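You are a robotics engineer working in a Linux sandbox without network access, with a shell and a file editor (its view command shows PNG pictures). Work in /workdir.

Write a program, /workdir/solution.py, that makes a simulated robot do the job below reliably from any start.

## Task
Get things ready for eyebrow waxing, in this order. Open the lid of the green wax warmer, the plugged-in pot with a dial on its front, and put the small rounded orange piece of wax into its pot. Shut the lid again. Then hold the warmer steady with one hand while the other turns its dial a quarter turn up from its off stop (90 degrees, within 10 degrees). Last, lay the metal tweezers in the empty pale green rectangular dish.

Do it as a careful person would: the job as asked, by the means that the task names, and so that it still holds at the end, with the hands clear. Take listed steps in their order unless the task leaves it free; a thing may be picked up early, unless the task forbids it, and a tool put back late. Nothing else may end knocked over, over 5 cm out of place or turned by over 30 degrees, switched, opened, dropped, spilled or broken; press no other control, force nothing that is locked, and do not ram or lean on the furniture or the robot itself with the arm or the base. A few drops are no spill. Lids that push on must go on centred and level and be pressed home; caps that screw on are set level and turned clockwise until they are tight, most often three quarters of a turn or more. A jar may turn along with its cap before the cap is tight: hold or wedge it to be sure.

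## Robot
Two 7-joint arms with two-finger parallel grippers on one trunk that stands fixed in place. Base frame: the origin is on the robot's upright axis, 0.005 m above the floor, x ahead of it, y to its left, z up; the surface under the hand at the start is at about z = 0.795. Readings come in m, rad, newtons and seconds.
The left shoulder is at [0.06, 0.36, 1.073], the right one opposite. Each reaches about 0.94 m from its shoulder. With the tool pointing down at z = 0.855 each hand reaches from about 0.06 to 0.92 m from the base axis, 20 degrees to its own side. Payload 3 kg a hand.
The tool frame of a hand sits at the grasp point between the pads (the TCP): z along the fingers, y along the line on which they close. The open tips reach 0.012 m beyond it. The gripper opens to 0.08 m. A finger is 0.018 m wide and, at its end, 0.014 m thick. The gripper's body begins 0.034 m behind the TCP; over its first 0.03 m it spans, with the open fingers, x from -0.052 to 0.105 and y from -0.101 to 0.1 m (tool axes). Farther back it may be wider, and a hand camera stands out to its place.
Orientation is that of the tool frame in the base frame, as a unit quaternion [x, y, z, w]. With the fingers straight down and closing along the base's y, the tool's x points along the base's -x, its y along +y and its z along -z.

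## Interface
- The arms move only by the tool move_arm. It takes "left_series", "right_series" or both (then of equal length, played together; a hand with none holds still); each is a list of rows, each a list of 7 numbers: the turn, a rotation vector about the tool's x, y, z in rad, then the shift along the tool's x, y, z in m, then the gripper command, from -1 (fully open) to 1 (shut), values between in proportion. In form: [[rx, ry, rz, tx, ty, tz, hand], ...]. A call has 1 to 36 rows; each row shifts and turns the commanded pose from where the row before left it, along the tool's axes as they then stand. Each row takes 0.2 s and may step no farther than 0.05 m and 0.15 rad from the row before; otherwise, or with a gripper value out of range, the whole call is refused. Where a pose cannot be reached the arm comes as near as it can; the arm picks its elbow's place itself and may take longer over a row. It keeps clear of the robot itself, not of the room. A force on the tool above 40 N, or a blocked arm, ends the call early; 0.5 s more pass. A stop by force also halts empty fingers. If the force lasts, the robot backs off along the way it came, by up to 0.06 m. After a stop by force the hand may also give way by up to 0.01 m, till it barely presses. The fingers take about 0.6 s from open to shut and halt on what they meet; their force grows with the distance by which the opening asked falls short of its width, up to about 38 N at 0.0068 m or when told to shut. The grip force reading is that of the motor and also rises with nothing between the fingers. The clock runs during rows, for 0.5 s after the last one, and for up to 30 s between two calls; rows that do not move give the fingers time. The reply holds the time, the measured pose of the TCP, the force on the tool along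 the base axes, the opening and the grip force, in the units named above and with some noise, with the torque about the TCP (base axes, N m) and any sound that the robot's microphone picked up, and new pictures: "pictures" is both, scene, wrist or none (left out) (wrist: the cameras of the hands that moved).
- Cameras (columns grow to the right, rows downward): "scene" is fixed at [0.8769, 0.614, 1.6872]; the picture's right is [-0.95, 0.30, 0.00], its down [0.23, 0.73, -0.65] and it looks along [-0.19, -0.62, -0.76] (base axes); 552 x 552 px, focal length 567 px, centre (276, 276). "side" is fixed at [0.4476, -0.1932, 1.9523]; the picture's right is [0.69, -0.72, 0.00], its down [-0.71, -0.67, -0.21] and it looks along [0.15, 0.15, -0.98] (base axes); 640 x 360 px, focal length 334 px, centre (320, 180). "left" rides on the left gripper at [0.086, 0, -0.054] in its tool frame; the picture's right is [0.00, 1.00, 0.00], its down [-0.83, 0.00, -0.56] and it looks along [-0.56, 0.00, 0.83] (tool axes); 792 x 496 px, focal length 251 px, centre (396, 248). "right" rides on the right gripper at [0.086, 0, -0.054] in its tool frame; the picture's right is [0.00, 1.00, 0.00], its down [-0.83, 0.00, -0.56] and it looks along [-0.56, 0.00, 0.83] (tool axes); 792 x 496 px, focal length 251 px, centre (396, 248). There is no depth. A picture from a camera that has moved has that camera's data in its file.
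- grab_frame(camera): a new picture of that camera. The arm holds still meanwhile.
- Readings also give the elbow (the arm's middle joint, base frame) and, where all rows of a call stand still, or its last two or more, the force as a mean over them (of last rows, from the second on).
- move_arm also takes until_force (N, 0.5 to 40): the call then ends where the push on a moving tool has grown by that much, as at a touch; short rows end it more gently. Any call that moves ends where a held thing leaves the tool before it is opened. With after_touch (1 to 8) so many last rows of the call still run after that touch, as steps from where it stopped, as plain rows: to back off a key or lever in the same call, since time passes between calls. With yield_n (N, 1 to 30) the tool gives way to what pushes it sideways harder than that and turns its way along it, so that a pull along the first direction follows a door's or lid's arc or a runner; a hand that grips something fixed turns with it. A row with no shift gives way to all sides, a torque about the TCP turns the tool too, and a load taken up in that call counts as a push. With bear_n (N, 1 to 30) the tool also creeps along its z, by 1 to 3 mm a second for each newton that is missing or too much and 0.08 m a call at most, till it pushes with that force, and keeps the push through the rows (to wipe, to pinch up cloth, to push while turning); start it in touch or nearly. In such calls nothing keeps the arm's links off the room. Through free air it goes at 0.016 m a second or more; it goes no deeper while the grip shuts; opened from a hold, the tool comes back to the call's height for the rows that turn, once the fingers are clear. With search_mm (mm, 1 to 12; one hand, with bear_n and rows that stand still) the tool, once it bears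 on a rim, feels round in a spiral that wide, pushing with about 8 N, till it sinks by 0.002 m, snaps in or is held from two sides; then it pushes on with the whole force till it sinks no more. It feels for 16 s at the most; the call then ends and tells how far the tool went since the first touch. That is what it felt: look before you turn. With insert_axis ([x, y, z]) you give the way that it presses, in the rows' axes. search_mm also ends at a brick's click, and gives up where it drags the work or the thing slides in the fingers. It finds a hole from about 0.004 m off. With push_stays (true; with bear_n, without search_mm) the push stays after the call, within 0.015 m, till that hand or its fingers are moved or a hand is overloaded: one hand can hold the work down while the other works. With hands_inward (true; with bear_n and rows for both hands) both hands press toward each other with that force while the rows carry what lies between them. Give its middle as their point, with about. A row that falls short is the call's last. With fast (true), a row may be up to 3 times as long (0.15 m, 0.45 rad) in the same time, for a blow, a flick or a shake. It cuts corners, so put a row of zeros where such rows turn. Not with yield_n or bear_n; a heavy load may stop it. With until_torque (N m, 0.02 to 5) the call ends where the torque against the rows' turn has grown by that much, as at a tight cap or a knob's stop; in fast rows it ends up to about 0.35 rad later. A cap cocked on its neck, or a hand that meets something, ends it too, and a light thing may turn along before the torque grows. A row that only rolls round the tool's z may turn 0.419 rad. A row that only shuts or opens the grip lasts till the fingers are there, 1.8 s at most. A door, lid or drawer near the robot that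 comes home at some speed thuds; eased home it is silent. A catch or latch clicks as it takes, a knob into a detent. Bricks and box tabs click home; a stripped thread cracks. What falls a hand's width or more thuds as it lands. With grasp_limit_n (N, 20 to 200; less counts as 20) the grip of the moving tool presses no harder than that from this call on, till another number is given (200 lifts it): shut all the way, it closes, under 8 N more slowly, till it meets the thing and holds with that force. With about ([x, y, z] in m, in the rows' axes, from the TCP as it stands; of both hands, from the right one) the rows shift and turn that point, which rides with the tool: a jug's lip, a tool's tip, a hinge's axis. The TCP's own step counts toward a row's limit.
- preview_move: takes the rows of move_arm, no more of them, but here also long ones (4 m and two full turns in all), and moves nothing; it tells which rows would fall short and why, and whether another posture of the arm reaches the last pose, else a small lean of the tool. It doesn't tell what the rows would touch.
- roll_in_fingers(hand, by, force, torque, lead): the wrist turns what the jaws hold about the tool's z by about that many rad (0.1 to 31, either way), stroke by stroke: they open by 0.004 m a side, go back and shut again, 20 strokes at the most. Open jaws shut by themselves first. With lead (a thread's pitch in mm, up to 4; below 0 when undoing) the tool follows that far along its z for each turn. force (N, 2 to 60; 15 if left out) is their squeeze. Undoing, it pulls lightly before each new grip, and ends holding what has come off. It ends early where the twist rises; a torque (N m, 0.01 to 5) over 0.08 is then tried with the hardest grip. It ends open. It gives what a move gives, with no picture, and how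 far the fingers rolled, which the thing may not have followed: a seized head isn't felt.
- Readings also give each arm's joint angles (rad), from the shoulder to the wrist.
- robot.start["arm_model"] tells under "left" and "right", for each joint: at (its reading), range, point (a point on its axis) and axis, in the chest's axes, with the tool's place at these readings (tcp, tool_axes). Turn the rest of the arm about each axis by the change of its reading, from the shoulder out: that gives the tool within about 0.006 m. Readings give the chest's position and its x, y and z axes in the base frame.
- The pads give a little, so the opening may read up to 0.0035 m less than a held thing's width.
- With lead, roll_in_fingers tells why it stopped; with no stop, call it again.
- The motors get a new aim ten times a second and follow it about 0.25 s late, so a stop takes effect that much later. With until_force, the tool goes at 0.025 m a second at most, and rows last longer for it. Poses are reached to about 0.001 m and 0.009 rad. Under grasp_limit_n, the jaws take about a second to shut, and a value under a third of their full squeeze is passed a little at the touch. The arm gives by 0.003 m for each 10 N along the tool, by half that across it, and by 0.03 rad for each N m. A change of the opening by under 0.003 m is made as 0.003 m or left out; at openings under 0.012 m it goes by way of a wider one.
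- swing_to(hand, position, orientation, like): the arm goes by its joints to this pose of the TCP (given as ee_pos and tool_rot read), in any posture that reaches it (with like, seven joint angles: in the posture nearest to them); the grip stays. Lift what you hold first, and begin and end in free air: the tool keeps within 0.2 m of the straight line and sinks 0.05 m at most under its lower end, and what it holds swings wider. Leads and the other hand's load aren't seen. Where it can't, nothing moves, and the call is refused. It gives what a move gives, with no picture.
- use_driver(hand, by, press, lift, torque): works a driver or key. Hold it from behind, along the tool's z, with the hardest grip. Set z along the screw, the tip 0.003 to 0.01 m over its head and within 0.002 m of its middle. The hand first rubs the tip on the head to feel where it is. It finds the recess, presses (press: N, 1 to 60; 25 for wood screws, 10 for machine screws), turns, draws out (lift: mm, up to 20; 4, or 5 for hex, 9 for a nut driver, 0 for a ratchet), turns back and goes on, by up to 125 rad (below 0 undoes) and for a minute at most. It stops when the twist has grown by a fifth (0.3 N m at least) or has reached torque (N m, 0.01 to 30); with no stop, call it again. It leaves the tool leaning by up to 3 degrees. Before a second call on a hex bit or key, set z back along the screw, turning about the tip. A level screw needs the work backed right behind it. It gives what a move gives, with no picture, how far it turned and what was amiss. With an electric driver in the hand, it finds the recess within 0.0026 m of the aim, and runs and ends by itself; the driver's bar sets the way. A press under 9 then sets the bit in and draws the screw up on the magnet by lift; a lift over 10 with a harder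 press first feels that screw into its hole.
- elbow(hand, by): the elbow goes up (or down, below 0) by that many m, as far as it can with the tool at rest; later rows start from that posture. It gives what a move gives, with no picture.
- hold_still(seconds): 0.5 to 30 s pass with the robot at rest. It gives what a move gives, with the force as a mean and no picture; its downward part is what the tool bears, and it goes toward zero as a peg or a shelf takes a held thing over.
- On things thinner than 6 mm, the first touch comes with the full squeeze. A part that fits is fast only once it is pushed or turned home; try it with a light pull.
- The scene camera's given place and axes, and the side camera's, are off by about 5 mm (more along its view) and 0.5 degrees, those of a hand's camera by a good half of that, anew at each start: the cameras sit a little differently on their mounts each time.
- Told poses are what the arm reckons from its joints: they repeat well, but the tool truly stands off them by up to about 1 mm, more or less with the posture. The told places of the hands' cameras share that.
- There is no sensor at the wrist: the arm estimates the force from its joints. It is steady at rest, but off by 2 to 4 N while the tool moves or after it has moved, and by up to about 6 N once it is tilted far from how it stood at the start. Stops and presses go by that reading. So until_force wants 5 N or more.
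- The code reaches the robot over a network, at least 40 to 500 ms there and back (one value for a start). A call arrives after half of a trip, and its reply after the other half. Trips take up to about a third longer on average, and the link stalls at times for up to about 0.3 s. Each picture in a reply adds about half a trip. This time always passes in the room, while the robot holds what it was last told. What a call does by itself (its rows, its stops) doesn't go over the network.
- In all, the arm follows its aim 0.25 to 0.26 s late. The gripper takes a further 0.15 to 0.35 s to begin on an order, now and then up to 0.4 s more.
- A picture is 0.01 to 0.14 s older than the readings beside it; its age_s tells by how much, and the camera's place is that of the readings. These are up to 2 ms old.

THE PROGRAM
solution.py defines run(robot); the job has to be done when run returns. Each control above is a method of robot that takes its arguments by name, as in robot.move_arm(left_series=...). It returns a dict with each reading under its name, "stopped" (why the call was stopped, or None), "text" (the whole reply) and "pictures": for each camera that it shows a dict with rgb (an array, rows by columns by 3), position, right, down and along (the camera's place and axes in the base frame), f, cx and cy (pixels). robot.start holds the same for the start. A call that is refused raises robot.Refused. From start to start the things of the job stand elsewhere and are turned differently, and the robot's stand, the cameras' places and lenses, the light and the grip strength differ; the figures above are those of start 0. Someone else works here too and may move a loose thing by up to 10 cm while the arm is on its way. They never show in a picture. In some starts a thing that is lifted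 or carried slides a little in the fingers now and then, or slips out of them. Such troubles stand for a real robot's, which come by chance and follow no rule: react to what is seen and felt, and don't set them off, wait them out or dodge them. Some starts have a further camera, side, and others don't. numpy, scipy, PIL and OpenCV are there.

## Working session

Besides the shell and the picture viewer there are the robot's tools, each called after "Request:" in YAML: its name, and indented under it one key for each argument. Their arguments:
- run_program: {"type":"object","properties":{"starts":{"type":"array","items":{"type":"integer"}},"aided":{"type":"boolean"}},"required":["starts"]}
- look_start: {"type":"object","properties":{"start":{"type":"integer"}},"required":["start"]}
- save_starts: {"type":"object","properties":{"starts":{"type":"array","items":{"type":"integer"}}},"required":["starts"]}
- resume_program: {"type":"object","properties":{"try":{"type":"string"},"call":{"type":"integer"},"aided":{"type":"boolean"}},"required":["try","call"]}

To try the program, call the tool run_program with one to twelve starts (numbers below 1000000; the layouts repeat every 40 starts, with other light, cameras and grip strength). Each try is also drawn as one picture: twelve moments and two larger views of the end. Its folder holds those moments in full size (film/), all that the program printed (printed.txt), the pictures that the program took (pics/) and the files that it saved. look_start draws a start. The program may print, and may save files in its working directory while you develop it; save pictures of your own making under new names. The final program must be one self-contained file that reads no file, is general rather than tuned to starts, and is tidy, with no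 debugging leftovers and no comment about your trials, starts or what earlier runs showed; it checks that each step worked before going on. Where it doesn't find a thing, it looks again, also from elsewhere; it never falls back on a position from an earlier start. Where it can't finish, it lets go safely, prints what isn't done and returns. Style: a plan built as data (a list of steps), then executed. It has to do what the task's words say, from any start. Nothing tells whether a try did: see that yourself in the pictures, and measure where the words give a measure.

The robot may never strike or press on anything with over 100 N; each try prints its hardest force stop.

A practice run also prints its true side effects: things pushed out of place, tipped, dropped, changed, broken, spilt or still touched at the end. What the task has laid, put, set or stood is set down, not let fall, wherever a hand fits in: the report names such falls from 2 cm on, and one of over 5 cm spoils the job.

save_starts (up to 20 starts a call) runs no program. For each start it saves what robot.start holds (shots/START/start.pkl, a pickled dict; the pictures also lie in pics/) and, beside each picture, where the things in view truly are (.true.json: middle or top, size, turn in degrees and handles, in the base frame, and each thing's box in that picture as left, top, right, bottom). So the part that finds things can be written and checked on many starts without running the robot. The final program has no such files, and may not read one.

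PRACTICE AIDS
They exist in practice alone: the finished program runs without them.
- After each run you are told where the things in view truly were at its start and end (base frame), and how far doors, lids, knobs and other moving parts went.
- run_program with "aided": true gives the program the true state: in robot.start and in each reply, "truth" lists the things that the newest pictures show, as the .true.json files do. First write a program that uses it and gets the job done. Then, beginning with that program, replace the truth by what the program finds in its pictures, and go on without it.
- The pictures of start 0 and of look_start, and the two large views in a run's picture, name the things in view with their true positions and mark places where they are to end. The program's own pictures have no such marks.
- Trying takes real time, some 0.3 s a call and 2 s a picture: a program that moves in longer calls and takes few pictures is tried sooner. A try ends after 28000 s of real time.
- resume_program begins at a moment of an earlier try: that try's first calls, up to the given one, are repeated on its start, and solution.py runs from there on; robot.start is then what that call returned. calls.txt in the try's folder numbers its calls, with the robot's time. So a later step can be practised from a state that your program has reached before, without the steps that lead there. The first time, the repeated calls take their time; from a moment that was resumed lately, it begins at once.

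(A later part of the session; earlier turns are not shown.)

View /workdir/runs/033_start1017/film.png

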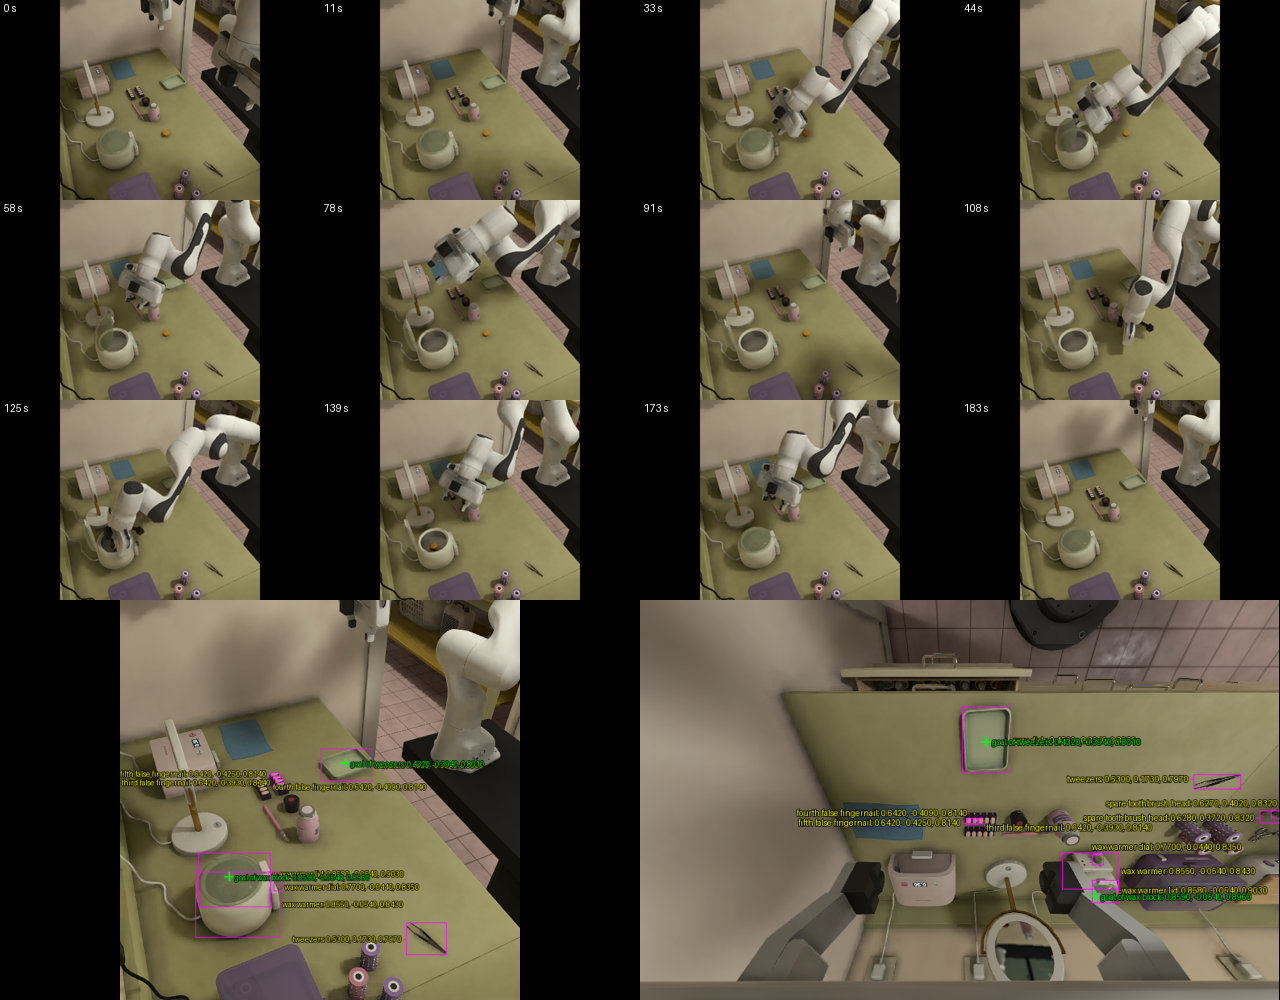

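```bash
cd /workdir && cat src/a_head.py src/b_view.py src/c_warmer.py src/d_things.py
```

```text
"""Gets things ready for eyebrow waxing: wax into the warmer, dial up, tweezers into the dish.

Lengths are in m and angles in degrees, except for joint angles and rotation vectors.
"""
import itertools
from collections import namedtuple
from functools import partial

import cv2
import numpy as np
from scipy import ndimage
from scipy.spatial.distance import cdist
from scipy.spatial.transform import Rotation

HANDS = ("left", "right")
SIDE = {"left": 1, "right": -1}
OTHER = {"left": "right", "right": "left"}
X, Y, Z = np.eye(3)

# The robot: full opening, fingertips beyond the TCP, grip in N, and a pad as its camera sees it.
JAW, TIP, GRIP = 0.08, 0.012, 20
PAD_OUTLINE = np.array([[9, 1, 9.4], [9, 9.1, 9.4], [9, 8.8, -5.8], [-9, 8.5, -5], [-9, 1, -5]]) / 1000
NEAR_POSTURE = 0.15
SEED_SPREAD = np.array([0.9, 0.6, 0.9, 0.2, 1.1, 0.6, 1.4])
DETOURS = [(0, 0, 0.08), (-0.08, 0, 0.16), (-0.2, 0.15, 0.2), (0, 0.22, 0.01)]

# Balls round the robot: (x, y, z, radius) in tool axes; (toward elbow, inward, radius) from the wrist.
FINGER_BALLS = [(0, side * y, z, r) for side in (1, -1)
                for y, z, r in ((0.007, 0.004, 0.01), (0.013, -0.012, 0.01), (0.016, -0.026, 0.012))]
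LOAD_BALLS = [(0, 0, 0.004, 0.01)] * 4
HAND_BALLS = ([(0, y, z, 0.023) for y in np.linspace(-0.081, 0.081, 7) for z in (-0.057, -0.09)]
              + [(x, y, -0.041, 0.008) for x in (-0.013, 0.013) for y in np.linspace(-0.093, 0.093, 9)]
              + [(0, 0.072, -0.13, 0.022), (0, -0.072, -0.13, 0.022),
                 (-0.039, 0, -0.058, 0.02), (-0.039, 0, -0.072, 0.02),
                 (0.08, 0.013, -0.052, 0.008), (0.08, -0.013, -0.052, 0.008),
                 (0.093, 0, -0.064, 0.025), (0.068, 0, -0.075, 0.01), (0.045, 0, -0.085, 0.01)])
WRIST_BALLS = [(0, 0, z, r) for z, r in ((-0.25, 0.045), (-0.21, 0.048), (-0.17, 0.046), (-0.14, 0.046))]
FOREARM_BALLS = [(0.36, 0, 0.06), (0.29, 0, 0.06), (0.23, 0.005, 0.058), (0.18, 0.035, 0.048),
                 (0.13, 0.065, 0.04), (0.07, 0.085, 0.04), (0, 0.08, 0.053), (0, 0.04, 0.05)]

# The warmer, in its own frame: origin under its axis, x toward its back, z up.
BODY_RADIUS, SHOULDER_Z, RIM_RADIUS, RIM_Z = 0.075, 0.078, 0.066, 0.0985
PROFILE = [(BODY_RADIUS, 0.01), (BODY_RADIUS, SHOULDER_Z), (RIM_RADIUS, RIM_Z)]
LID_PROFILE, LID_TOP = [(0.0635, 0.099), (0.0635, 0.1025), (0.0445, 0.12)], 0.121
TAB_BOX = [-0.0765, -0.014, 0.1006], [-0.0625, 0.014, 0.105]
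POT_RADIUS, POT_FLOOR = 0.052, 0.056
PANEL_X, PANEL_HALF, PANEL_LOW, PANEL_HIGH = -0.082, 0.0434, 0.0095, 0.069
LAMPS, LAMP_RADIUS = np.array([[-0.0815, -0.0326, 0.0411], [-0.0815, -0.0326, 0.0542]]), 0.0032
DIAL_FACE, DIAL_RADIUS = np.array([-0.0964, 0.0105, 0.0417]), 0.011
HINGE, TAB, TAB_WIDTH = np.array([0.0677, 0.0, 0.1018]), np.array([-0.0725, 0.0, 0.1028]), 0.030

# The loose things. The tweezers are widest this far from their middle, toward their tips.
WAX_RADIUS, WAX_HEIGHT = 0.016, 0.018
DISH_LENGTH, DISH_WIDTH, DISH_HEIGHT, DISH_FLOOR = 0.130, 0.095, 0.018, 0.0045
TWEEZERS_BELLY = 0.019

# Looking: places of a hand (ahead, to its own side, over the counter), and the least fit that counts.
ROUGH_COUNTER = 0.795
STATIONS = [(0.55, 0.2, 0.485), (0.5, 0.2, 0.455), (0.5, 0.265, 0.455)]
LOOKOUTS = [(0.42, 0.22, 0.34), (0.56, 0.19, 0.28), (0.37, 0.42, 0.28), (0.68, 0.24, 0.36)]
WARMER_LEAST = 0.36

# Handling.
CLEAR, AT_BODY, AT_LID = range(3)  # what of the warmer the fingers are meant to touch
LID_GOALS, LID_WIDE, LID_OPEN, LID_RAISED = (94, 90, 86, 82, 78, 74), 82.0, 72.0, 55.0
LID_SHUT, LID_HOME, PUSH_LAG = 3.0, -2.0, 5.3
HOLD_POINT, HOLD_FORCE = np.array([0.07, 0.0, 0.089]), 10
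DIAL_GOAL, DIAL_TOLERANCE = 90.0, 6.0
LEANS = [(-16, 16), (-12, 12), (-20, 4), (-4, 20), (-24, -5), (5, 24)]
SKEWS = (0, 12, -12, 24, -24)
TAB_OPENING, WAX_OPENING, HOLD_OPENING, DIAL_OPENING, TWEEZERS_OPENING = 0.048, 0.052, 0.069, 0.036, 0.036


class Trouble(Exception):
    """A step did not work out; it may be tried again."""


class Lost(Trouble):
    """The warmer has to be found anew."""


class Cramped(Trouble):
    """The map of the counter leaves an arm no room; if that lasts, the map is made anew."""


# ---------------------------------------------------------------- geometry

def unit(v):
    v = np.asarray(v, float)
    return v / (np.linalg.norm(v, axis=-1, keepdims=True) + 1e-12)


def spin(axis, degrees):
    """Rotation matrices about one unit axis, for an angle or an array of angles."""
    k = np.cross(np.eye(3), axis)
    a = np.radians(degrees)[..., None, None]
    return np.eye(3) + np.sin(a) * k + (1 - np.cos(a)) * (k @ k)


def aim(heading=0.0, tilt=0.0, roll=0.0):
    """Tool axes, tilted from straight down toward the heading; at roll 0 the camera trails below."""
    return spin(Z, heading) @ spin(Y, 180.0 - tilt) @ spin(Z, roll)


def wrap(degrees):
    return (degrees + 180.0) % 360.0 - 180.0


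def bearing(v):
    return np.degrees(np.arctan2(v[..., 1], v[..., 0]))


def place(poses, points):
    """Points of a thing's frame in the base frame, for one pose (x, y, z, yaw) or many."""
    poses, points = np.asarray(poses, float), np.asarray(points, float)
    turned = points @ np.swapaxes(spin(Z, poses[..., 3]), -1, -2)
    return turned + (poses[:3] if poses.ndim == 1 else poses[:, None, :3])


def has_moved(before, after, symmetry=360):
    turned = abs(wrap((after[3] - before[3]) * 360 / symmetry)) * symmetry / 360 if symmetry else 0
    return np.linalg.norm(after[:2] - before[:2]) > 0.015 or turned > 12


def ring(centre, radius, u, v, count=16):
    a = np.linspace(0, 2 * np.pi, count, endpoint=False)[:, None]
    return np.asarray(centre) + radius * (np.cos(a) * u + np.sin(a) * v)


def strokes(corners, count=1, closed=False):
    """An outline as short strokes, count to a side: rows 2i and 2i + 1 are the ends of one."""
    corners = np.asarray(corners, float)
    ends = np.roll(corners, -1, 0) if closed else corners[1:]
    t = ((np.arange(count)[:, None] + [0.45, 0.55]) / count).reshape(-1, 1)
    return np.concatenate([a + t * (b - a) for a, b in zip(corners, ends)])


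def level_grid(centre, reach, pitch, z):
    """Points on a level rectangle; x grows along the first axis, y along the second."""
    x, y = (np.arange(c - r, c + r, pitch) for c, r in zip(centre, reach))
    return np.dstack(np.broadcast_arrays(x[:, None], y, z))


def peaks(image, size, count):
    """Flat indices of the highest local maxima."""
    tops = np.flatnonzero(image == ndimage.maximum_filter(image, size))
    return tops[np.argsort(-image.ravel()[tops])[:count]]


def climb(score, start, spread, rounds=12, samples=160):
    """Maximises a score that rates many parameter vectors at once (cross-entropy search)."""
    rng = np.random.default_rng(0)
    mean, root = np.array(start, float), np.diag(np.asarray(spread, float))
    best = mean
    for _ in range(rounds):
        trial = mean + rng.standard_normal((samples, len(root))) @ root
        trial[0], trial[1] = best, mean
        rating = score(trial)
        elite = trial[np.argsort(-rating)[:samples // 7]]
        root = (elite - (mean + elite.mean(0)) / 2) / np.sqrt(len(elite))
        best, mean = elite[0], elite.mean(0)
    return best, float(rating.max())


# ---------------------------------------------------------------- pictures

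class View:
    """A picture with its camera. Channels: log brightness, redness and yellowness."""

    def __init__(self, picture, position, axes, hand_points=()):
        self.position, self.axes, self.f = position, axes, picture["f"]
        self.centre = np.array([picture["cx"], picture["cy"]]) - 0.5
        r, g, b = np.moveaxis(np.log(picture["rgb"].astype(np.float32) + 12), 2, 0)
        self.blurs = {0: np.dstack([(r + g + b) / 3, r - g, (r + g) / 2 - b])}
        self.free = np.ones(r.shape, np.float32)
        for part in hand_points:
            hull = cv2.convexHull(np.round(self.project(part)).astype(np.int32))
            cv2.fillConvexPoly(self.free, hull, 0)

    def image(self, blur):
        if blur not in self.blurs:
            self.blurs[blur] = cv2.GaussianBlur(self.blurs[0], (0, 0), blur)
        return self.blurs[blur]

    def project(self, points):
        local = (points - self.position) @ self.axes
        return self.centre + self.f * local[..., :2] / np.maximum(local[..., 2:], 1e-3)

    def rays(self, pixels):
        flat = (np.asarray(pixels, float) - self.centre) / self.f
        return flat @ self.axes[:, :2].T + self.axes[:, 2]

    def on_level(self, pixels, z):
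        rays = self.rays(pixels)
        return self.position + rays * (z - self.position[2]) / np.minimum(rays[..., 2:], -1e-3)

    @staticmethod
    def read(image, pixels, border=cv2.BORDER_REPLICATE):
        count = pixels.size // 2
        grid = np.resize(np.clip(pixels, -9, 9999).astype(np.float32), (count // 256 + 1, 256, 2))
        values = cv2.remap(image, grid, None, cv2.INTER_LINEAR, borderMode=border)
        return values.reshape((-1,) + image.shape[2:])[:count].reshape(pixels.shape[:-1] + image.shape[2:])

    def colours(self, points, blur=1.0):
        return self.read(self.image(blur), self.project(points))

    def sees(self, points):
        return self.read(self.free, self.project(points), cv2.BORDER_CONSTANT)

    def pixel_steps(self, pixels, blur):
        first, second = pixels[..., 0::2, :], pixels[..., 1::2, :]
        across = unit(second - first)[..., ::-1] * [-blur, blur]
        middle, image = (first + second) / 2, self.image(blur)
        return self.read(image, middle + across) - self.read(image, middle - across)

    def steps(self, ends, blur=1.0):
        """The change of each channel across strokes, from their left to their right."""
        return self.pixel_steps(self.project(ends), blur)

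    def outlines(self, bodies, count=48, blur=1.1):
        """The change of each channel inward across the outlines of convex bodies, given by their corners."""
        shares, pixels = strokes([[0], [1]], count).ravel(), []
        for corners in np.float32(self.project(bodies)):
            hull = cv2.convexHull(corners)[:, 0]
            hull = np.vstack([hull, hull[:1]]).T
            along = np.r_[0, np.cumsum(np.hypot(*np.diff(hull)))]
            pixels.append([np.interp(shares * along[-1], along, axis) for axis in hull])
        pixels = np.swapaxes(pixels, 1, 2)
        return self.pixel_steps(pixels, blur) * self.read(self.free, pixels[:, ::2], cv2.BORDER_CONSTANT)[..., None]


def soft(value, scale):
    """Squashes into -1..1, so that no single strong edge rules a score."""
    return value / (np.abs(value) + scale)


def strength(steps):
    return np.sqrt(steps ** 2 @ np.array([1.0, 6.0, 2.0], np.float32))


def camera_axes(picture):
    return np.array([picture["right"], picture["down"], picture["along"]], float).T


def camera_offset(picture, tcp, tool, opening):
    """Where a hand camera truly sits, in its own axes from its told place, by the dark pads."""
    axes = camera_axes(picture)
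    view = View(picture, np.array(picture["position"]), axes)
    pad = PAD_OUTLINE + [0, opening / 2, 0]
    ends = tcp + np.vstack([strokes(pad[::-1], 8), strokes(pad * [1, -1, 1], 8)]) @ tool.T
    offset = np.zeros(3)
    for blur, spread in ((5.0, 0.004), (1.2, 0.001)):
        def score(trial):
            return soft(view.steps(ends - (trial @ axes.T)[:, None], blur)[..., 0], 0.6).mean(1)
        offset, _ = climb(score, offset, [spread] * 3, 8, 120)
    return offset


def hand_view(picture, offset, tcp, tool, opening):
    """The view of a hand camera, with the hand's own parts masked."""
    axes = camera_axes(picture)
    profile = [(-0.001, 0.012), (0.016, 0.012), (0.029, -0.022), (0.029, -0.036), (0.002, -0.036), (-0.001, -0.006)]
    parts = [[(x, side * (opening / 2 + y), z) for x in (-0.011, 0.011) for y, z in profile] for side in (1, -1)]
    parts.append([(x, y, z) for x in (-0.02, 0.02) for y in (-0.2, 0.2) for z in (-0.031, -0.06)])
    return View(picture, np.array(picture["position"]) + axes @ offset, axes, [tcp + part @ tool.T for part in parts])


def stereo_points(view, others, low, high):
    """Points on the edges and marks of a view, by sweeping level planes through nearby views."""
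    def detail(v):
        return (v.image(0.8) - v.image(3.0)) * np.float32([1, 2, 1.2])

    own, theirs = detail(view), [detail(other) for other in others]
    size = own.shape[1::-1]
    marked = cv2.blur(np.abs(own).sum(2), (3, 3))
    rows, columns = np.nonzero((marked > max(0.06, 2.5 * np.median(marked))) & (view.free > 0))
    corners = np.float32([[0, 0], [size[0], 0], [size[0], size[1] / 2], [0, size[1] / 2]])
    eye = view.position[2]
    levels = eye - 1 / np.arange(1 / (eye - low), 1 / (eye - high), 0.06)
    cost = np.zeros((len(levels), len(rows)), np.float32)
    for i, level in enumerate(levels):
        for other, image in zip(others, theirs):
            warp = cv2.getPerspectiveTransform(np.float32(other.project(view.on_level(corners, level))), corners)
            differs = cv2.transform(cv2.absdiff(own, cv2.warpPerspective(image, warp, size)), np.ones((1, 3)))
            cost[i] += cv2.blur(differs, (7, 7))[rows, columns] / len(others)
    best = np.clip(cost.argmin(0), 1, len(levels) - 2)
    below, least, above = (cost[best + k, np.arange(len(best))] for k in (-1, 0, 1))
    rival = np.where(np.abs(np.arange(len(levels))[:, None] - best) > 3, cost, 9).min(0)
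    sure = (least < 0.7 * rival) & (least < 0.6 * cv2.blur(marked, (7, 7))[rows, columns])
    sure &= least <= np.minimum(below, above)
    exact = best + (below - above) / (2 * (np.maximum(below, above) - least) + 1e-6)
    heights = np.interp(exact, np.arange(len(levels)), levels)
    return view.on_level(np.c_[columns, rows], heights[:, None])[sure]


# ---------------------------------------------------------------- finding the warmer

def lid_points(points, angle):
    """Points of the shut lid as they stand at an opening angle (or many), in the warmer's frame."""
    return (np.asarray(points) - HINGE) @ np.swapaxes(spin(Y, angle), -1, -2) + HINGE


def dial_contrast(view, poses, blur):
    """How much greener and darker the dial is than the panel on both sides of it."""
    face = DIAL_FACE + [[0, 0.006, 0], [0, 0.004, -0.004], [0, 0, -0.005], [0.006, 0, DIAL_RADIUS]]
    panel = [[PANEL_X, DIAL_FACE[1] + y, z] for y, z in ((0.022, 0.04), (-0.024, 0.035), (0.01, 0.064))]
    colours = view.colours(place(poses, np.vstack([face, panel])), blur)
    change = (colours[:, 4:] - colours[:, :4].mean(1, keepdims=True)).min(1)
    return np.minimum(soft(change[:, 0], 0.1), soft(change[:, 1], 0.04))


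def warmer_score(view, poses, blur):
    """How well warmer poses fit a view, from 0 to 1: dial, lamps, panel and the body's outline."""
    def steps(ends):
        return view.steps(place(poses, ends), blur)

    lamps = np.vstack([strokes(ring(lamp, LAMP_RADIUS, Z, Y, 6), closed=True) for lamp in LAMPS])
    knob = strokes(ring(DIAL_FACE, DIAL_RADIUS, Y, -Z, 12)[:7])
    corners = [[PANEL_X, y * PANEL_HALF, z]
               for y, z in ((-1, PANEL_HIGH), (-1, PANEL_LOW), (1, PANEL_LOW), (1, PANEL_HIGH))]
    panel = steps(strokes(corners, 5))
    eye = view.position - poses[0, :3]
    outline = []
    for side, (low, high) in itertools.product((1, -1), zip(PROFILE, PROFILE[1:])):
        slope = (low[0] - high[0]) / (high[1] - low[1])
        cosine = np.clip((low[0] - slope * (eye[2] - low[1])) / np.hypot(*eye[:2]), -1, 1)
        out = spin(Z, bearing(eye) + side * np.degrees(np.arccos(cosine))) @ X
        outline.append(strokes([r * out + z * Z for r, z in (low, high)], 4))
    body = view.steps(np.vstack(outline) + poses[:, None, :3], blur)
    dark_or_lit = np.abs(soft(steps(lamps)[..., 0], 0.08).reshape(-1, 2, 6).mean(2))
    terms = [dial_contrast(view, poses, blur), dark_or_lit.mean(1),
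             soft(steps(knob)[..., 1], 0.04).mean(1), soft(panel[:, 5:10, 0], 0.15).mean(1) / 2,
             soft(strength(panel), 0.15).mean(1) / 2, soft(strength(body), 0.15).mean(1) * 2]
    return sum(terms) / 6


def fit_warmer(views, pose, spread, blurs=(1.1, 0.9)):
    """Refines a warmer pose in the views that show its panel; gives the pose and its score."""
    def varied(changes):
        """Turns the warmer about its dial and raises it along the line of sight."""
        poses, dial = pose + changes, place(pose, DIAL_FACE)
        sight = views[0].position - dial
        poses[:, :3] += dial + changes[:, :3] @ [X, Y, sight / sight[2]] - place(poses, [DIAL_FACE])[:, 0]
        return poses

    def score(changes):
        return np.mean([warmer_score(view, varied(changes), blur) for view in views], 0)

    views, quality = [view for view in views if view.sees(place(pose, [*LAMPS, DIAL_FACE])).all()], 0.0
    for blur in blurs if views else ():
        change, quality = climb(score, np.zeros(4), spread, 10, 140)
        pose, spread = varied(change[None])[0], np.minimum(spread, [0.002, 0.002, 0.003, 2])
    return pose, quality


def find_warmer(views, counter, around=None, level_known=False):
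    """Tries the warmer at every green spot at dial height; gives the best pose and its score."""
    centre, reach, pitch = ((0.7, 0.0), (0.3, 0.5), 0.004) if around is None else (around[:2], (0.22, 0.16), 0.003)
    grid = level_grid(centre, reach, pitch, counter)
    poses = np.c_[grid.reshape(-1, 3), np.full(grid[..., 0].size, 0.0 if around is None else around[3])]
    height, count = (0.008, 30) if around is None else (0.003 * (not level_known), 6)
    guesses = []
    for view in views[-2:]:
        contrast = dial_contrast(view, poses, 1.0) * view.sees(place(poses, [DIAL_FACE]))[:, 0]
        guesses += [fit_warmer([view], poses[i], [0.005, 0.003, 0, 9], [1.5])
                    for i in peaks(contrast.reshape(grid.shape[:2]), 9, count)]
    guesses.sort(key=lambda fit: fit[1])
    starts = [pose + [x, 0, 0, 0] for pose, _ in guesses[-3:] for x in (-0.011, 0, 0.011)]
    starts += [around] * (around is not None)
    return max((fit_warmer(views, start, [0.004, 0.003, height, 4]) for start in starts), key=lambda fit: fit[1])


def lid_angle(views, pose):
    """The lid's opening angle, by the outlines of its green cover and its pale tab."""
    angles, score = np.arange(-2.0, 104.0, 0.25), 0.0
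    cover = np.vstack([ring(z * Z, r, X, Y, 28) for r, z in LID_PROFILE])
    parts = [place(pose, lid_points(corners, angles)) for corners in (cover, list(itertools.product(*zip(*TAB_BOX))))]
    for view in views:
        cover, tab = (view.outlines(part) for part in parts)
        score += (2 * soft(strength(cover), 0.1) - soft(cover[..., 1], 0.02) + soft(strength(tab), 0.1)
                  + 0.5 * soft(tab @ [0, 1, -0.5], 0.02) + 0.3 * soft(tab[..., 0], 0.06)).mean(1)
    return float(angles[np.argmax(score)])


def dial_angle(view, pose):
    """How far the dial's red pointer stands clockwise from straight up, or None if it is not seen."""
    ticks = np.arange(-0.012, 0.0121, 0.0003)
    right, up = np.meshgrid(ticks, ticks)
    points = place(pose, DIAL_FACE + np.dstack([0 * up, -right, up]))
    face = np.hypot(right, up) < 0.0098
    red = view.colours(points, 0.7)[..., 1]
    red = red - np.median(red[face])
    if red[face].max() < 0.15 or not view.sees(points)[face].all():
        return None
    weight = np.maximum(red - 0.4 * red[face].max(), 0)[face]
    spots = np.c_[up[face], right[face]]
    line = np.linalg.eigh(np.cov(spots.T, aweights=weight))[1][:, 1]
    return float(bearing(line * np.sign(weight @ spots @ line)))


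# ---------------------------------------------------------------- finding the loose things

Shape = namedtuple("Shape", "name outline line margin level symmetry feature least sure thinnest")


def orange(plan, pitch, usual):
    reddish = np.clip((plan[..., 1] - max(usual[1], 0.1)) / 0.08 + 0.25, 0, 1)
    return np.clip((plan[..., 2] - usual[2]) / 0.6, 0, 1) * reddish


def thin_marks(plan, pitch, usual):
    coarse = np.uint8(np.clip((plan - usual) * 80 + 128.5, 0, 255))
    ground = (cv2.medianBlur(coarse, int(0.012 / pitch) * 2 + 1) - np.float32(128)) / 80 + usual
    return cv2.GaussianBlur(soft(strength(plan - ground) ** 1.5, 0.12), (0, 0), 0.0009 / pitch)


def bright_lines(plan, pitch, usual):
    fine, coarse = (cv2.GaussianBlur(plan[..., 0], (0, 0), blur / pitch) for blur in (0.0013, 0.003))
    return soft(fine - coarse, 0.06)


def rounded_box(length, width, radius, z):
    arc = ring([0, 0, z], radius, X, Y, 16)
    corners = [arc[(4 * k + np.arange(5)) % 16] + [x * (length / 2 - radius), y * (width / 2 - radius), 0]
               for k, (x, y) in enumerate(((1, 1), (-1, 1), (-1, -1), (1, -1)))]
    return np.vstack(corners + [corners[0][:1]])


WAX = Shape("wax", np.vstack([ring([0, 0, z], WAX_RADIUS, X, Y) for z in (0.003, WAX_HEIGHT - 0.003)]),
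            None, 0.010, WAX_HEIGHT / 2, 0, orange, 0.7, 0.8, 0.01)
TWEEZERS = Shape("tweezers", np.array([[45, 6, 3], [21, 8, 3], [-45, 0, 3], [21, -8, 3], [45, -6, 3]]) / 1000,
                 0.0042, 0.011, 0.003, 360, thin_marks, 0.62, 0.72, 0.002)
DISH = Shape("dish", rounded_box(DISH_LENGTH - 0.0035, DISH_WIDTH - 0.0035, 0.010, DISH_HEIGHT - 0.001),
             0.0036, 0.006, DISH_HEIGHT - 0.001, 180, bright_lines, 0.45, 0.58, None)


def stencil(shape, turn, pitch, eye):
    """How a shape shows in a plan of its level seen from eye, and the surroundings that count."""
    points = place([0, 0, 0, turn], shape.outline)
    flat = eye[:2] + (points - eye)[:, :2] * (eye[2] - shape.level) / (eye[2] - points[:, 2:])
    half, fine = int((np.abs(flat).max() + shape.margin) / pitch) + 2, 4
    spots = np.int32(np.round((flat[:, ::-1] / pitch + half + 0.5) * fine - 0.5))
    figure, window = np.zeros((2, (2 * half + 1) * fine, (2 * half + 1) * fine), np.float32)
    hull = cv2.convexHull(spots)
    if shape.line:
        cv2.polylines(figure, [spots], False, 1, round(shape.line / pitch * fine))
    else:
        cv2.fillConvexPoly(figure, hull, 1)
    figure = cv2.GaussianBlur(figure, (0, 0), 0.001 / pitch * fine)
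    cv2.fillConvexPoly(window, hull, 1)
    cv2.polylines(window, [hull], True, 1, round(2 * shape.margin / pitch * fine))
    return [cv2.resize(image, (2 * half + 1,) * 2, interpolation=cv2.INTER_AREA) for image in (figure, window)]


def match(shape, views, floor, centre, reach, pitch, turns, eye):
    """Correlates a shape with a plan made from views; gives the grid, scores and best turns."""
    grid = level_grid(centre, reach, pitch, floor + shape.level)
    image, total = 0.0, 1e-9
    for view in views:
        seen = cv2.erode(view.sees(grid), np.ones((5, 5)))
        weight = seen / np.linalg.norm(grid - view.position, axis=2) ** 6
        usual = np.median(view.blurs[0][::8, ::8][view.free[::8, ::8] > 0], 0)
        image, total = image + weight * shape.feature(view.colours(grid, 0.6), pitch, usual), total + weight
    image, scores = np.float32(image / total), []
    for turn in turns:
        figure, window = stencil(shape, turn, pitch, eye)
        if shape.feature is bright_lines:
            figure = bright_lines(0.3 * figure[..., None], pitch, None)
        window /= window.sum()
        figure -= (figure * window).sum()
        mean, square, product = (cv2.filter2D(a, -1, b, borderType=cv2.BORDER_CONSTANT)
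                                 for a, b in ((image, window), (image ** 2, window), (image, figure * window)))
        scores.append(product / np.sqrt((square - mean ** 2 + 0.08 ** 2) * (figure ** 2 * window).sum()))
    return grid.reshape(-1, 3), np.max(scores, 0), np.asarray(turns)[np.argmax(scores, 0)].ravel()


def find_shape(shape, views, floor, centre=(0.55, 0.0), reach=(0.36, 0.68), doubted=()):
    """The best pose (x, y, z, yaw) of a shape that lies on a floor, and its score from 0 to 1."""
    turns = np.arange(0, shape.symmetry or 1, shape.symmetry / 45 or 1)
    grid, scores, turned = match(shape, views, floor, centre, reach, 0.002, turns, 9 * Z)
    fits = []
    for i in peaks(scores, 15, 3):
        outline = place([*grid[i, :2], floor, turned[i]], shape.outline)
        view = max(views, key=lambda v: v.sees(outline).mean() ** 3 / np.linalg.norm(v.position - grid[i]))
        span = np.abs(shape.outline).max() + 0.045
        turns = turned[i] + np.arange(-6, 6.1, 1.5) if shape.symmetry else [0]
        spots, score, turn = match(shape, [view], floor, grid[i, :2], (span, span), 0.001, turns,
                                   view.position - [*grid[i, :2], floor])
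        best = score.argmax()
        doubt = 0.1 * sum(np.linalg.norm(spot[:2] - spots[best, :2]) < 0.015 for spot in doubted)
        fits.append((np.array([*spots[best, :2], floor, turn[best]]), float(score.max() - doubt)))
    return max(fits, key=lambda fit: fit[1])
```

```bash
cd /workdir; cat src/e_arm.py src/f_body.py
```

```text
# ---------------------------------------------------------------- arms and room

class Arm:
    """Kinematics of one arm, with its links, hand and fingers as balls, for many postures at once."""

    def __init__(self, start, hand):
        model = start["arm_model"][hand]
        chest, origin = np.array(start["chest axes"]), np.array(start["chest position"])
        self.at, (self.low, self.high) = np.array(model["at"]), np.array(model["range"]).T
        self.points, self.axes = model["point"] @ chest + origin, unit(model["axis"] @ chest)
        self.tcp = model["tcp"] @ chest + origin
        self.tool_axes = Rotation.from_matrix((model["tool_axes"] @ chest).T).as_matrix()
        shoulder, _, upper, elbow, wrist, _, _ = self.points
        back = self.axes[4] * np.sign(self.axes[4] @ (elbow - wrist))
        inward = -SIDE[hand] * self.axes[5]
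        balls = [(2, shoulder + (upper - shoulder) * t, 0.06) for t in (0.4, 0.7)]
        balls += [(3, elbow + self.axes[3] * t, 0.062) for t in (-0.05, 0.05)]
        balls += [(4, wrist + back * t + inward * u, r) for t, u, r in FOREARM_BALLS]
        balls += [(5, wrist - inward * 0.01, 0.056), (5, (wrist + self.tcp - 0.207 * self.tool_axes[:, 2]) / 2, 0.052)]
        balls += [(6, self.tcp + self.tool_axes @ centre, r)
                  for *centre, r in WRIST_BALLS + HAND_BALLS + FINGER_BALLS + LOAD_BALLS]
        self.link, self.centres, self.radii = map(np.array, zip(*balls))
        self.load = slice(-len(LOAD_BALLS), None)
        self.fingers = slice(self.load.start - len(FINGER_BALLS), self.load.start)
        self.hand = slice(self.fingers.start - len(HAND_BALLS), self.fingers.start)
        self.links = slice(0, self.hand.start)

    def chain(self, q):
        turn, shift, turns, shifts = np.eye(3), np.zeros(3), [], []
        for i in range(7):
            joint = spin(self.axes[i], np.degrees(q[:, i] - self.at[i]))
            shift = shift + (turn @ (self.points[i] - joint @ self.points[i])[..., None])[..., 0]
            turn = turn @ joint
            turns.append(turn)
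            shifts.append(shift)
        return np.stack(turns, 1), np.stack(shifts, 1)

    def tool(self, q):
        turns, shifts = self.chain(q[None])
        return turns[0, 6] @ self.tcp + shifts[0, 6], turns[0, 6] @ self.tool_axes

    def balls(self, q, opening, overhang=0.0):
        """The balls' centres, with a load that sticks out so far on both sides of the fingers."""
        turns, shifts = self.chain(q)
        centres = self.centres.copy()
        centres[self.fingers] += np.sign(FINGER_BALLS)[:, 1:2] * self.tool_axes[:, 1] * opening / 2
        centres[self.load] += np.linspace(-overhang, overhang, len(LOAD_BALLS))[:, None] * self.tool_axes[:, 0]
        return np.einsum("nkij,kj->nki", turns[:, self.link], centres) + shifts[:, self.link]

    def solve(self, q, position, axes, rounds=10):
        """Takes postures the shortest way to tool poses; gives them and which of them got there."""
        for _ in range(rounds):
            turns, shifts = self.chain(q)
            tcp = turns[:, 6] @ self.tcp + shifts[:, 6]
            twist = Rotation.from_matrix(axes @ np.swapaxes(turns[:, 6] @ self.tool_axes, 1, 2)).as_rotvec()
            error = np.c_[position - tcp, 0.3 * twist]
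            reached = np.linalg.norm(error, axis=1) < 5e-4
            if reached.all():
                break
            along = np.einsum("nkij,kj->nki", turns, self.axes)
            lever = tcp[:, None] - np.einsum("nkij,kj->nki", turns, self.points) - shifts
            slopes = np.concatenate([np.cross(along, lever), 0.3 * along], 2)
            damped = np.swapaxes(slopes, 1, 2) @ slopes + 1e-4 * np.eye(6)
            step = (slopes @ np.linalg.solve(damped, error[..., None]))[..., 0]
            q = np.clip(q + step / np.maximum(1, 2 * np.abs(step).max(1, keepdims=True)), self.low, self.high)
        return q, reached


def drum_distance(points, low, profile):
    """Distance from an upright drum that tapers between two (radius, z) at its top; negative inside."""
    (wide, shoulder), (narrow, high) = profile
    out, z = np.hypot(points[..., 0], points[..., 1]) - wide, points[..., 2]
    over, normal = np.maximum(z - high, low - z), unit([high - shoulder, wide - narrow])
    drum = np.hypot(np.maximum(out, 0), np.maximum(over, 0)) + np.minimum(np.maximum(out, over), 0)
    return np.maximum(drum, out * normal[0] + (z - shoulder) * normal[1])


def box_distance(points, low, high):
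    return np.linalg.norm(points - np.clip(points, low, high), axis=-1)


def warmer_distance(points, pose, lid):
    local = (points - pose[:3]) @ spin(Z, pose[3])
    on_lid = (local - HINGE) @ spin(Y, lid) + HINGE
    return np.min([drum_distance(local, 0, PROFILE[1:]), drum_distance(on_lid, RIM_Z, LID_PROFILE[1:]),
                   box_distance(local, [PANEL_X, -PANEL_HALF, 0], [0, PANEL_HALF, PANEL_HIGH]),
                   box_distance(on_lid, *TAB_BOX), np.linalg.norm(local - DIAL_FACE - 0.007 * X, axis=-1) - 0.013], 0)


class Clutter:
    """Distances from all that stands on the counter beside the warmer, out of stereo points."""

    PITCH = 0.008

    def __init__(self, points, warmer):
        grid = level_grid((0.65, 0), (0.5, 0.8), self.PITCH, warmer[2])
        self.origin = grid[0, 0]
        cells = np.int32(np.round((points - self.origin) / self.PITCH))
        count = np.zeros(grid.shape[:2] + (60,), np.float32)
        np.add.at(count, tuple(cells[((cells >= 0) & (cells < count.shape)).all(1)].T), 1)
        solid = (count > 1) & (ndimage.uniform_filter(count, 3) * 27 > 14)
        levels = np.arange(count.shape[2]) * self.PITCH
        height = (solid * levels).max(2)
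        local, from_panel = grid - warmer[:3], grid - place(warmer, PANEL_X * X)
        own = (np.linalg.norm(local, axis=2) < 0.115) | (np.linalg.norm(from_panel, axis=2) < 0.065)
        height[own | (height < 0.03)] = 0
        # Smooth tops show no marks, so the appliances in the warmer's row count as tall and deep.
        row = np.where((local[..., 0] > -0.115) & (height > 0), np.maximum(height, LID_TOP), 0)
        row = np.maximum.accumulate(ndimage.grey_closing(row, (1, 13)), 0) * ~own
        self.height = np.where((row > 0.2) | (local[..., 0] > 0.17), 1.0, np.maximum(height, row))
        self.field = np.float32(ndimage.distance_transform_edt(levels >= self.height[..., None]) - 1) * self.PITCH

    def distance(self, points):
        cells = np.moveaxis(points - self.origin, -1, 0) / self.PITCH
        return ndimage.map_coordinates(self.field, cells, order=1, mode="nearest")


# ---------------------------------------------------------------- moving

Option = namedtuple("Option", "hand cost way detail postures", defaults=(None, None))
Load = namedtuple("Load", "hand shape source")


def between(start, end, step, turn):
    """Poses after start up to end, at most step m and turn rad apart."""
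    twist = Rotation.from_matrix(start[1].T @ end[1]).as_rotvec()
    count = int(max(np.linalg.norm(end[0] - start[0]) / step, np.linalg.norm(twist) / turn)) + 1
    return [(start[0] + (end[0] - start[0]) * t, start[1] @ Rotation.from_rotvec(twist * t).as_matrix())
            for t in np.arange(1, count + 1) / count]


def shifted(pose, by):
    return pose[0] + by, pose[1]


def backed(pose, distance):
    return shifted(pose, -distance * pose[1][:, 2])


class Body:
    """The robot's calls and its newest readings."""

    def __init__(self, robot):
        self.robot, self.readings = robot, dict(robot.start)
        self.arms = {hand: Arm(robot.start, hand) for hand in HANDS}
        self.asked = {hand: JAW for hand in HANDS}
        self.offsets = {}

    def call(self, name, **arguments):
        reply = getattr(self.robot, name)(**arguments)
        self.readings.update(reply)
        return reply

    def pose(self, hand):
        axes = Rotation.from_quat(self.readings[hand + "_tool_rot"]).as_matrix()
        return np.array(self.readings[hand + "_ee_pos"]), axes

    def joints(self, hand):
        return np.array(self.readings[hand + "_joint angles"])

    def opening(self, hand):
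        return self.readings[hand + "_grip_width"]

    def look(self, hand):
        picture = self.call("grab_frame", camera=hand)["pictures"][hand]
        if hand not in self.offsets:
            self.offsets[hand] = camera_offset(picture, *self.pose(hand), self.opening(hand))
        return hand_view(picture, self.offsets[hand], *self.pose(hand), self.opening(hand))

    def play(self, hand, rows, **options):
        grip = 1 - 2 * self.asked[hand] / JAW
        return self.call("move_arm", **{hand + "_series": [[*map(float, row), grip] for row in rows]}, **options)

    def jaws(self, hand, opening):
        if opening != self.asked[hand]:
            self.asked[hand] = min(opening, JAW)
            self.play(hand, np.zeros((1, 6)), grasp_limit_n=GRIP)
        return self.opening(hand)

    def move(self, hand, way, step=0.03, turn=0.12, **options):
        """Goes through poses in straight lines; tells whether it got to the last one unstopped."""
        poses = [self.pose(hand)]
        for pose in way:
            poses += between(poses[-1], pose, step, turn)
        rows = [np.r_[Rotation.from_matrix(a[1].T @ b[1]).as_rotvec(), (b[0] - a[0]) @ a[1]]
                for a, b in zip(poses, poses[1:])]
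        for i in range(0, len(rows), 36):
            if self.play(hand, rows[i:i + 36], **options)["stopped"]:
                return False
        return np.linalg.norm(self.pose(hand)[0] - way[-1][0]) < 0.006

    def swing(self, hand, q):
        position, axes = self.arms[hand].tool(q)
        reply = self.call("swing_to", hand=hand, position=position.tolist(),
                          orientation=Rotation.from_matrix(axes).as_quat().tolist(), like=q.tolist())
        return not reply["stopped"]


class Mover(Body):
    """Chooses hands, tool poses and postures that keep clear of the room and of the other arm."""

    def __init__(self, robot):
        super().__init__(robot)
        self.warmer, self.lid, self.clutter, self.load = None, 0.0, None, None
        self.setbacks = 0  # after each one, postures are sought from other beginnings

    def overhang(self, hand):
        """How far a carried thing may stick out of the fingers."""
        return 0.75 * np.ptp(self.load.shape.outline[:, 0]) if self.load and self.load.hand == hand else 0.0

    def arms_crowding(self, hand, balls, theirs):
        """How near one arm's balls, in many postures, come to those of the other arm."""
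        apart = (cdist(balls.reshape(-1, 3), theirs) - self.arms[OTHER[hand]].radii).min(1)
        return np.maximum(1.25 - (apart.reshape(len(balls), -1) - self.arms[hand].radii).min(1) / 0.04, 0)

    def crowding(self, hand, q, opening, touching=CLEAR, alone=False):
        """For each posture, how near its parts come to things: 0 with room to spare, over 1 in touch."""
        arm, other = self.arms[hand], OTHER[hand]
        balls = arm.balls(q, opening, self.overhang(hand))
        theirs = self.arms[other].balls(self.joints(other)[None], self.opening(other))[0]
        loose = self.clutter.distance(balls) - arm.radii
        warmer = warmer_distance(balls, self.warmer, 0.0 if touching == AT_LID else self.lid) - arm.radii
        exact = np.minimum(warmer, balls[..., 2] - self.warmer[2] - arm.radii)
        gaps = [(np.minimum(loose, exact)[:, arm.links] - 0.008) / 0.04,
                (loose[:, arm.hand.start:] + 0.004) / 0.03, exact[:, arm.hand] / 0.008]
        if touching == CLEAR:
            gaps.append(warmer[:, arm.fingers.start:] / 0.02)
        by_arm = self.arms_crowding(hand, balls, theirs) * (not alone)
        return np.array([np.maximum(1 - gap.min(1), 0) for gap in gaps] + [by_arm]).T

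    def rank(self, options, opening=JAW, touching=CLEAR, alone=False, seeds=None):
        """The ways that an arm can follow, best first, with its postures. All have as many poses."""
        ranking, seeds = [], seeds or max(8, 240 // max(len(options), 6))
        for hand in sorted({option.hand for option in options}):
            arm, now = self.arms[hand], self.joints(hand)
            mine = [option for option in options if option.hand == hand]
            which = np.repeat(np.arange(len(mine)), seeds)
            scatter = np.random.default_rng(1 + self.setbacks).normal(size=(len(which), 7))
            q = np.clip(arm.at + scatter * SEED_SPREAD, arm.low, arm.high)
            q[::seeds] = now
            trace, worst = np.zeros((len(q), 0, 7)), 0.0
            for poses in zip(*[option.way for option in mine]):
                position, axes = (np.array(part)[which] for part in zip(*poses))
                q, reached = arm.solve(q, position, axes, 10 if trace.size else 25)
                stiff = 1.15 - np.minimum(q - arm.low, arm.high - q).min(1) / 0.25
                worst = np.maximum(worst, np.c_[self.crowding(hand, q, opening, touching, alone), stiff])
                keep = reached & (worst.max(1) < 1)
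                trace, q, worst, which = np.hstack([trace, q[:, None]])[keep], q[keep], worst[keep], which[keep]
                if not keep.any():
                    break
            change = trace[:, 0] - now
            strain = 0.1 * np.linalg.norm(change, axis=1) + 0.15 * (np.abs(change).max(1) > NEAR_POSTURE)
            strain += 0.05 * np.linalg.norm(trace[:, 0] - arm.at, axis=1)
            ranking += [mine[i]._replace(cost=mine[i].cost + extra, postures=postures)
                        for i, extra, postures in zip(which, strain + 2 * (worst ** 2).sum(1), trace)]
        return sorted(ranking, key=lambda option: option.cost)

    def travel(self, hand, goal):
        """Brings an arm into a posture, by way of raised ones where the direct way is crowded."""
        arm, now = self.arms[hand], self.joints(hand)
        if np.abs(goal - now).max() < 0.02:
            return

        def raised(q, by):
            position, axes = arm.tool(q)
            return arm.solve(q[None], position + by, axes)[0][0]

        def cost(route):
            path = np.vstack([np.linspace(a, b, 15) for a, b in zip([now] + route, route)])
            crowding = self.crowding(hand, path, self.opening(hand))
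            worse = np.maximum(crowding.max(0) - crowding[[0, -1]].max(0), 0)
            length = np.linalg.norm(np.diff(path, axis=0), axis=1).sum()
            return 100 * (worse[crowding.max(0) > 0.9] > 0.1).any() + 5 * worse.sum() + 0.3 * length + 0.1 * len(route)

        lifts = np.array(DETOURS) * [1, SIDE[hand], 1]
        outs, ins = ([[]] + [[raised(q, by)] for by in lifts] for q in (now, goal))
        route = min((a + b + c + [goal] for a in outs for b in ([], [arm.at]) for c in ins), key=cost)
        if cost(route) > 100:
            raise Cramped("no free way for the arm")
        for a, b in zip([now] + route, route):
            for q in np.linspace(a, b, int(np.abs(b - a)[:6].max() / 1.2) + 2)[1:]:
                near = np.abs(q - self.joints(hand)).max() < NEAR_POSTURE
                if not (self.move(hand, [arm.tool(q)]) if near else self.swing(hand, q)):
                    raise Trouble("the arm was stopped on its way")

    def best(self, options, opening, touching, alone=False):
        ranking = self.rank(options, opening, touching, alone)
        if not ranking:
            raise Cramped("no arm gets there with room to spare")
        return ranking[0]

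    def prefer(self, options, opening=JAW, touching=CLEAR):
        """The hand that suits best, if possible without reaching far across; the other is taken out of its way."""
        options = [option._replace(cost=option.cost + 10 * max(-SIDE[option.hand] * option.way[-1][0][1] - 0.25, 0))
                   for option in options]
        hand = self.best(options, opening, touching, alone=True).hand
        self.park(OTHER[hand])
        return hand

    def go(self, options, opening=JAW, touching=CLEAR):
        """Chooses among ways and brings the hand to the first pose of the chosen one."""
        chosen = self.best(options, opening, touching)
        self.travel(chosen.hand, chosen.postures[0])
        return chosen

    def park(self, hand):
        rest = (np.array([0.38, 0.45 * SIDE[hand], self.warmer[2] + 0.38]), aim())
        if np.linalg.norm(self.pose(hand)[0] - rest[0]) > 0.03:
            self.go([Option(hand, 0, [rest])])

    def clear_hands(self):
        for hand in HANDS:
            self.park(hand)
```

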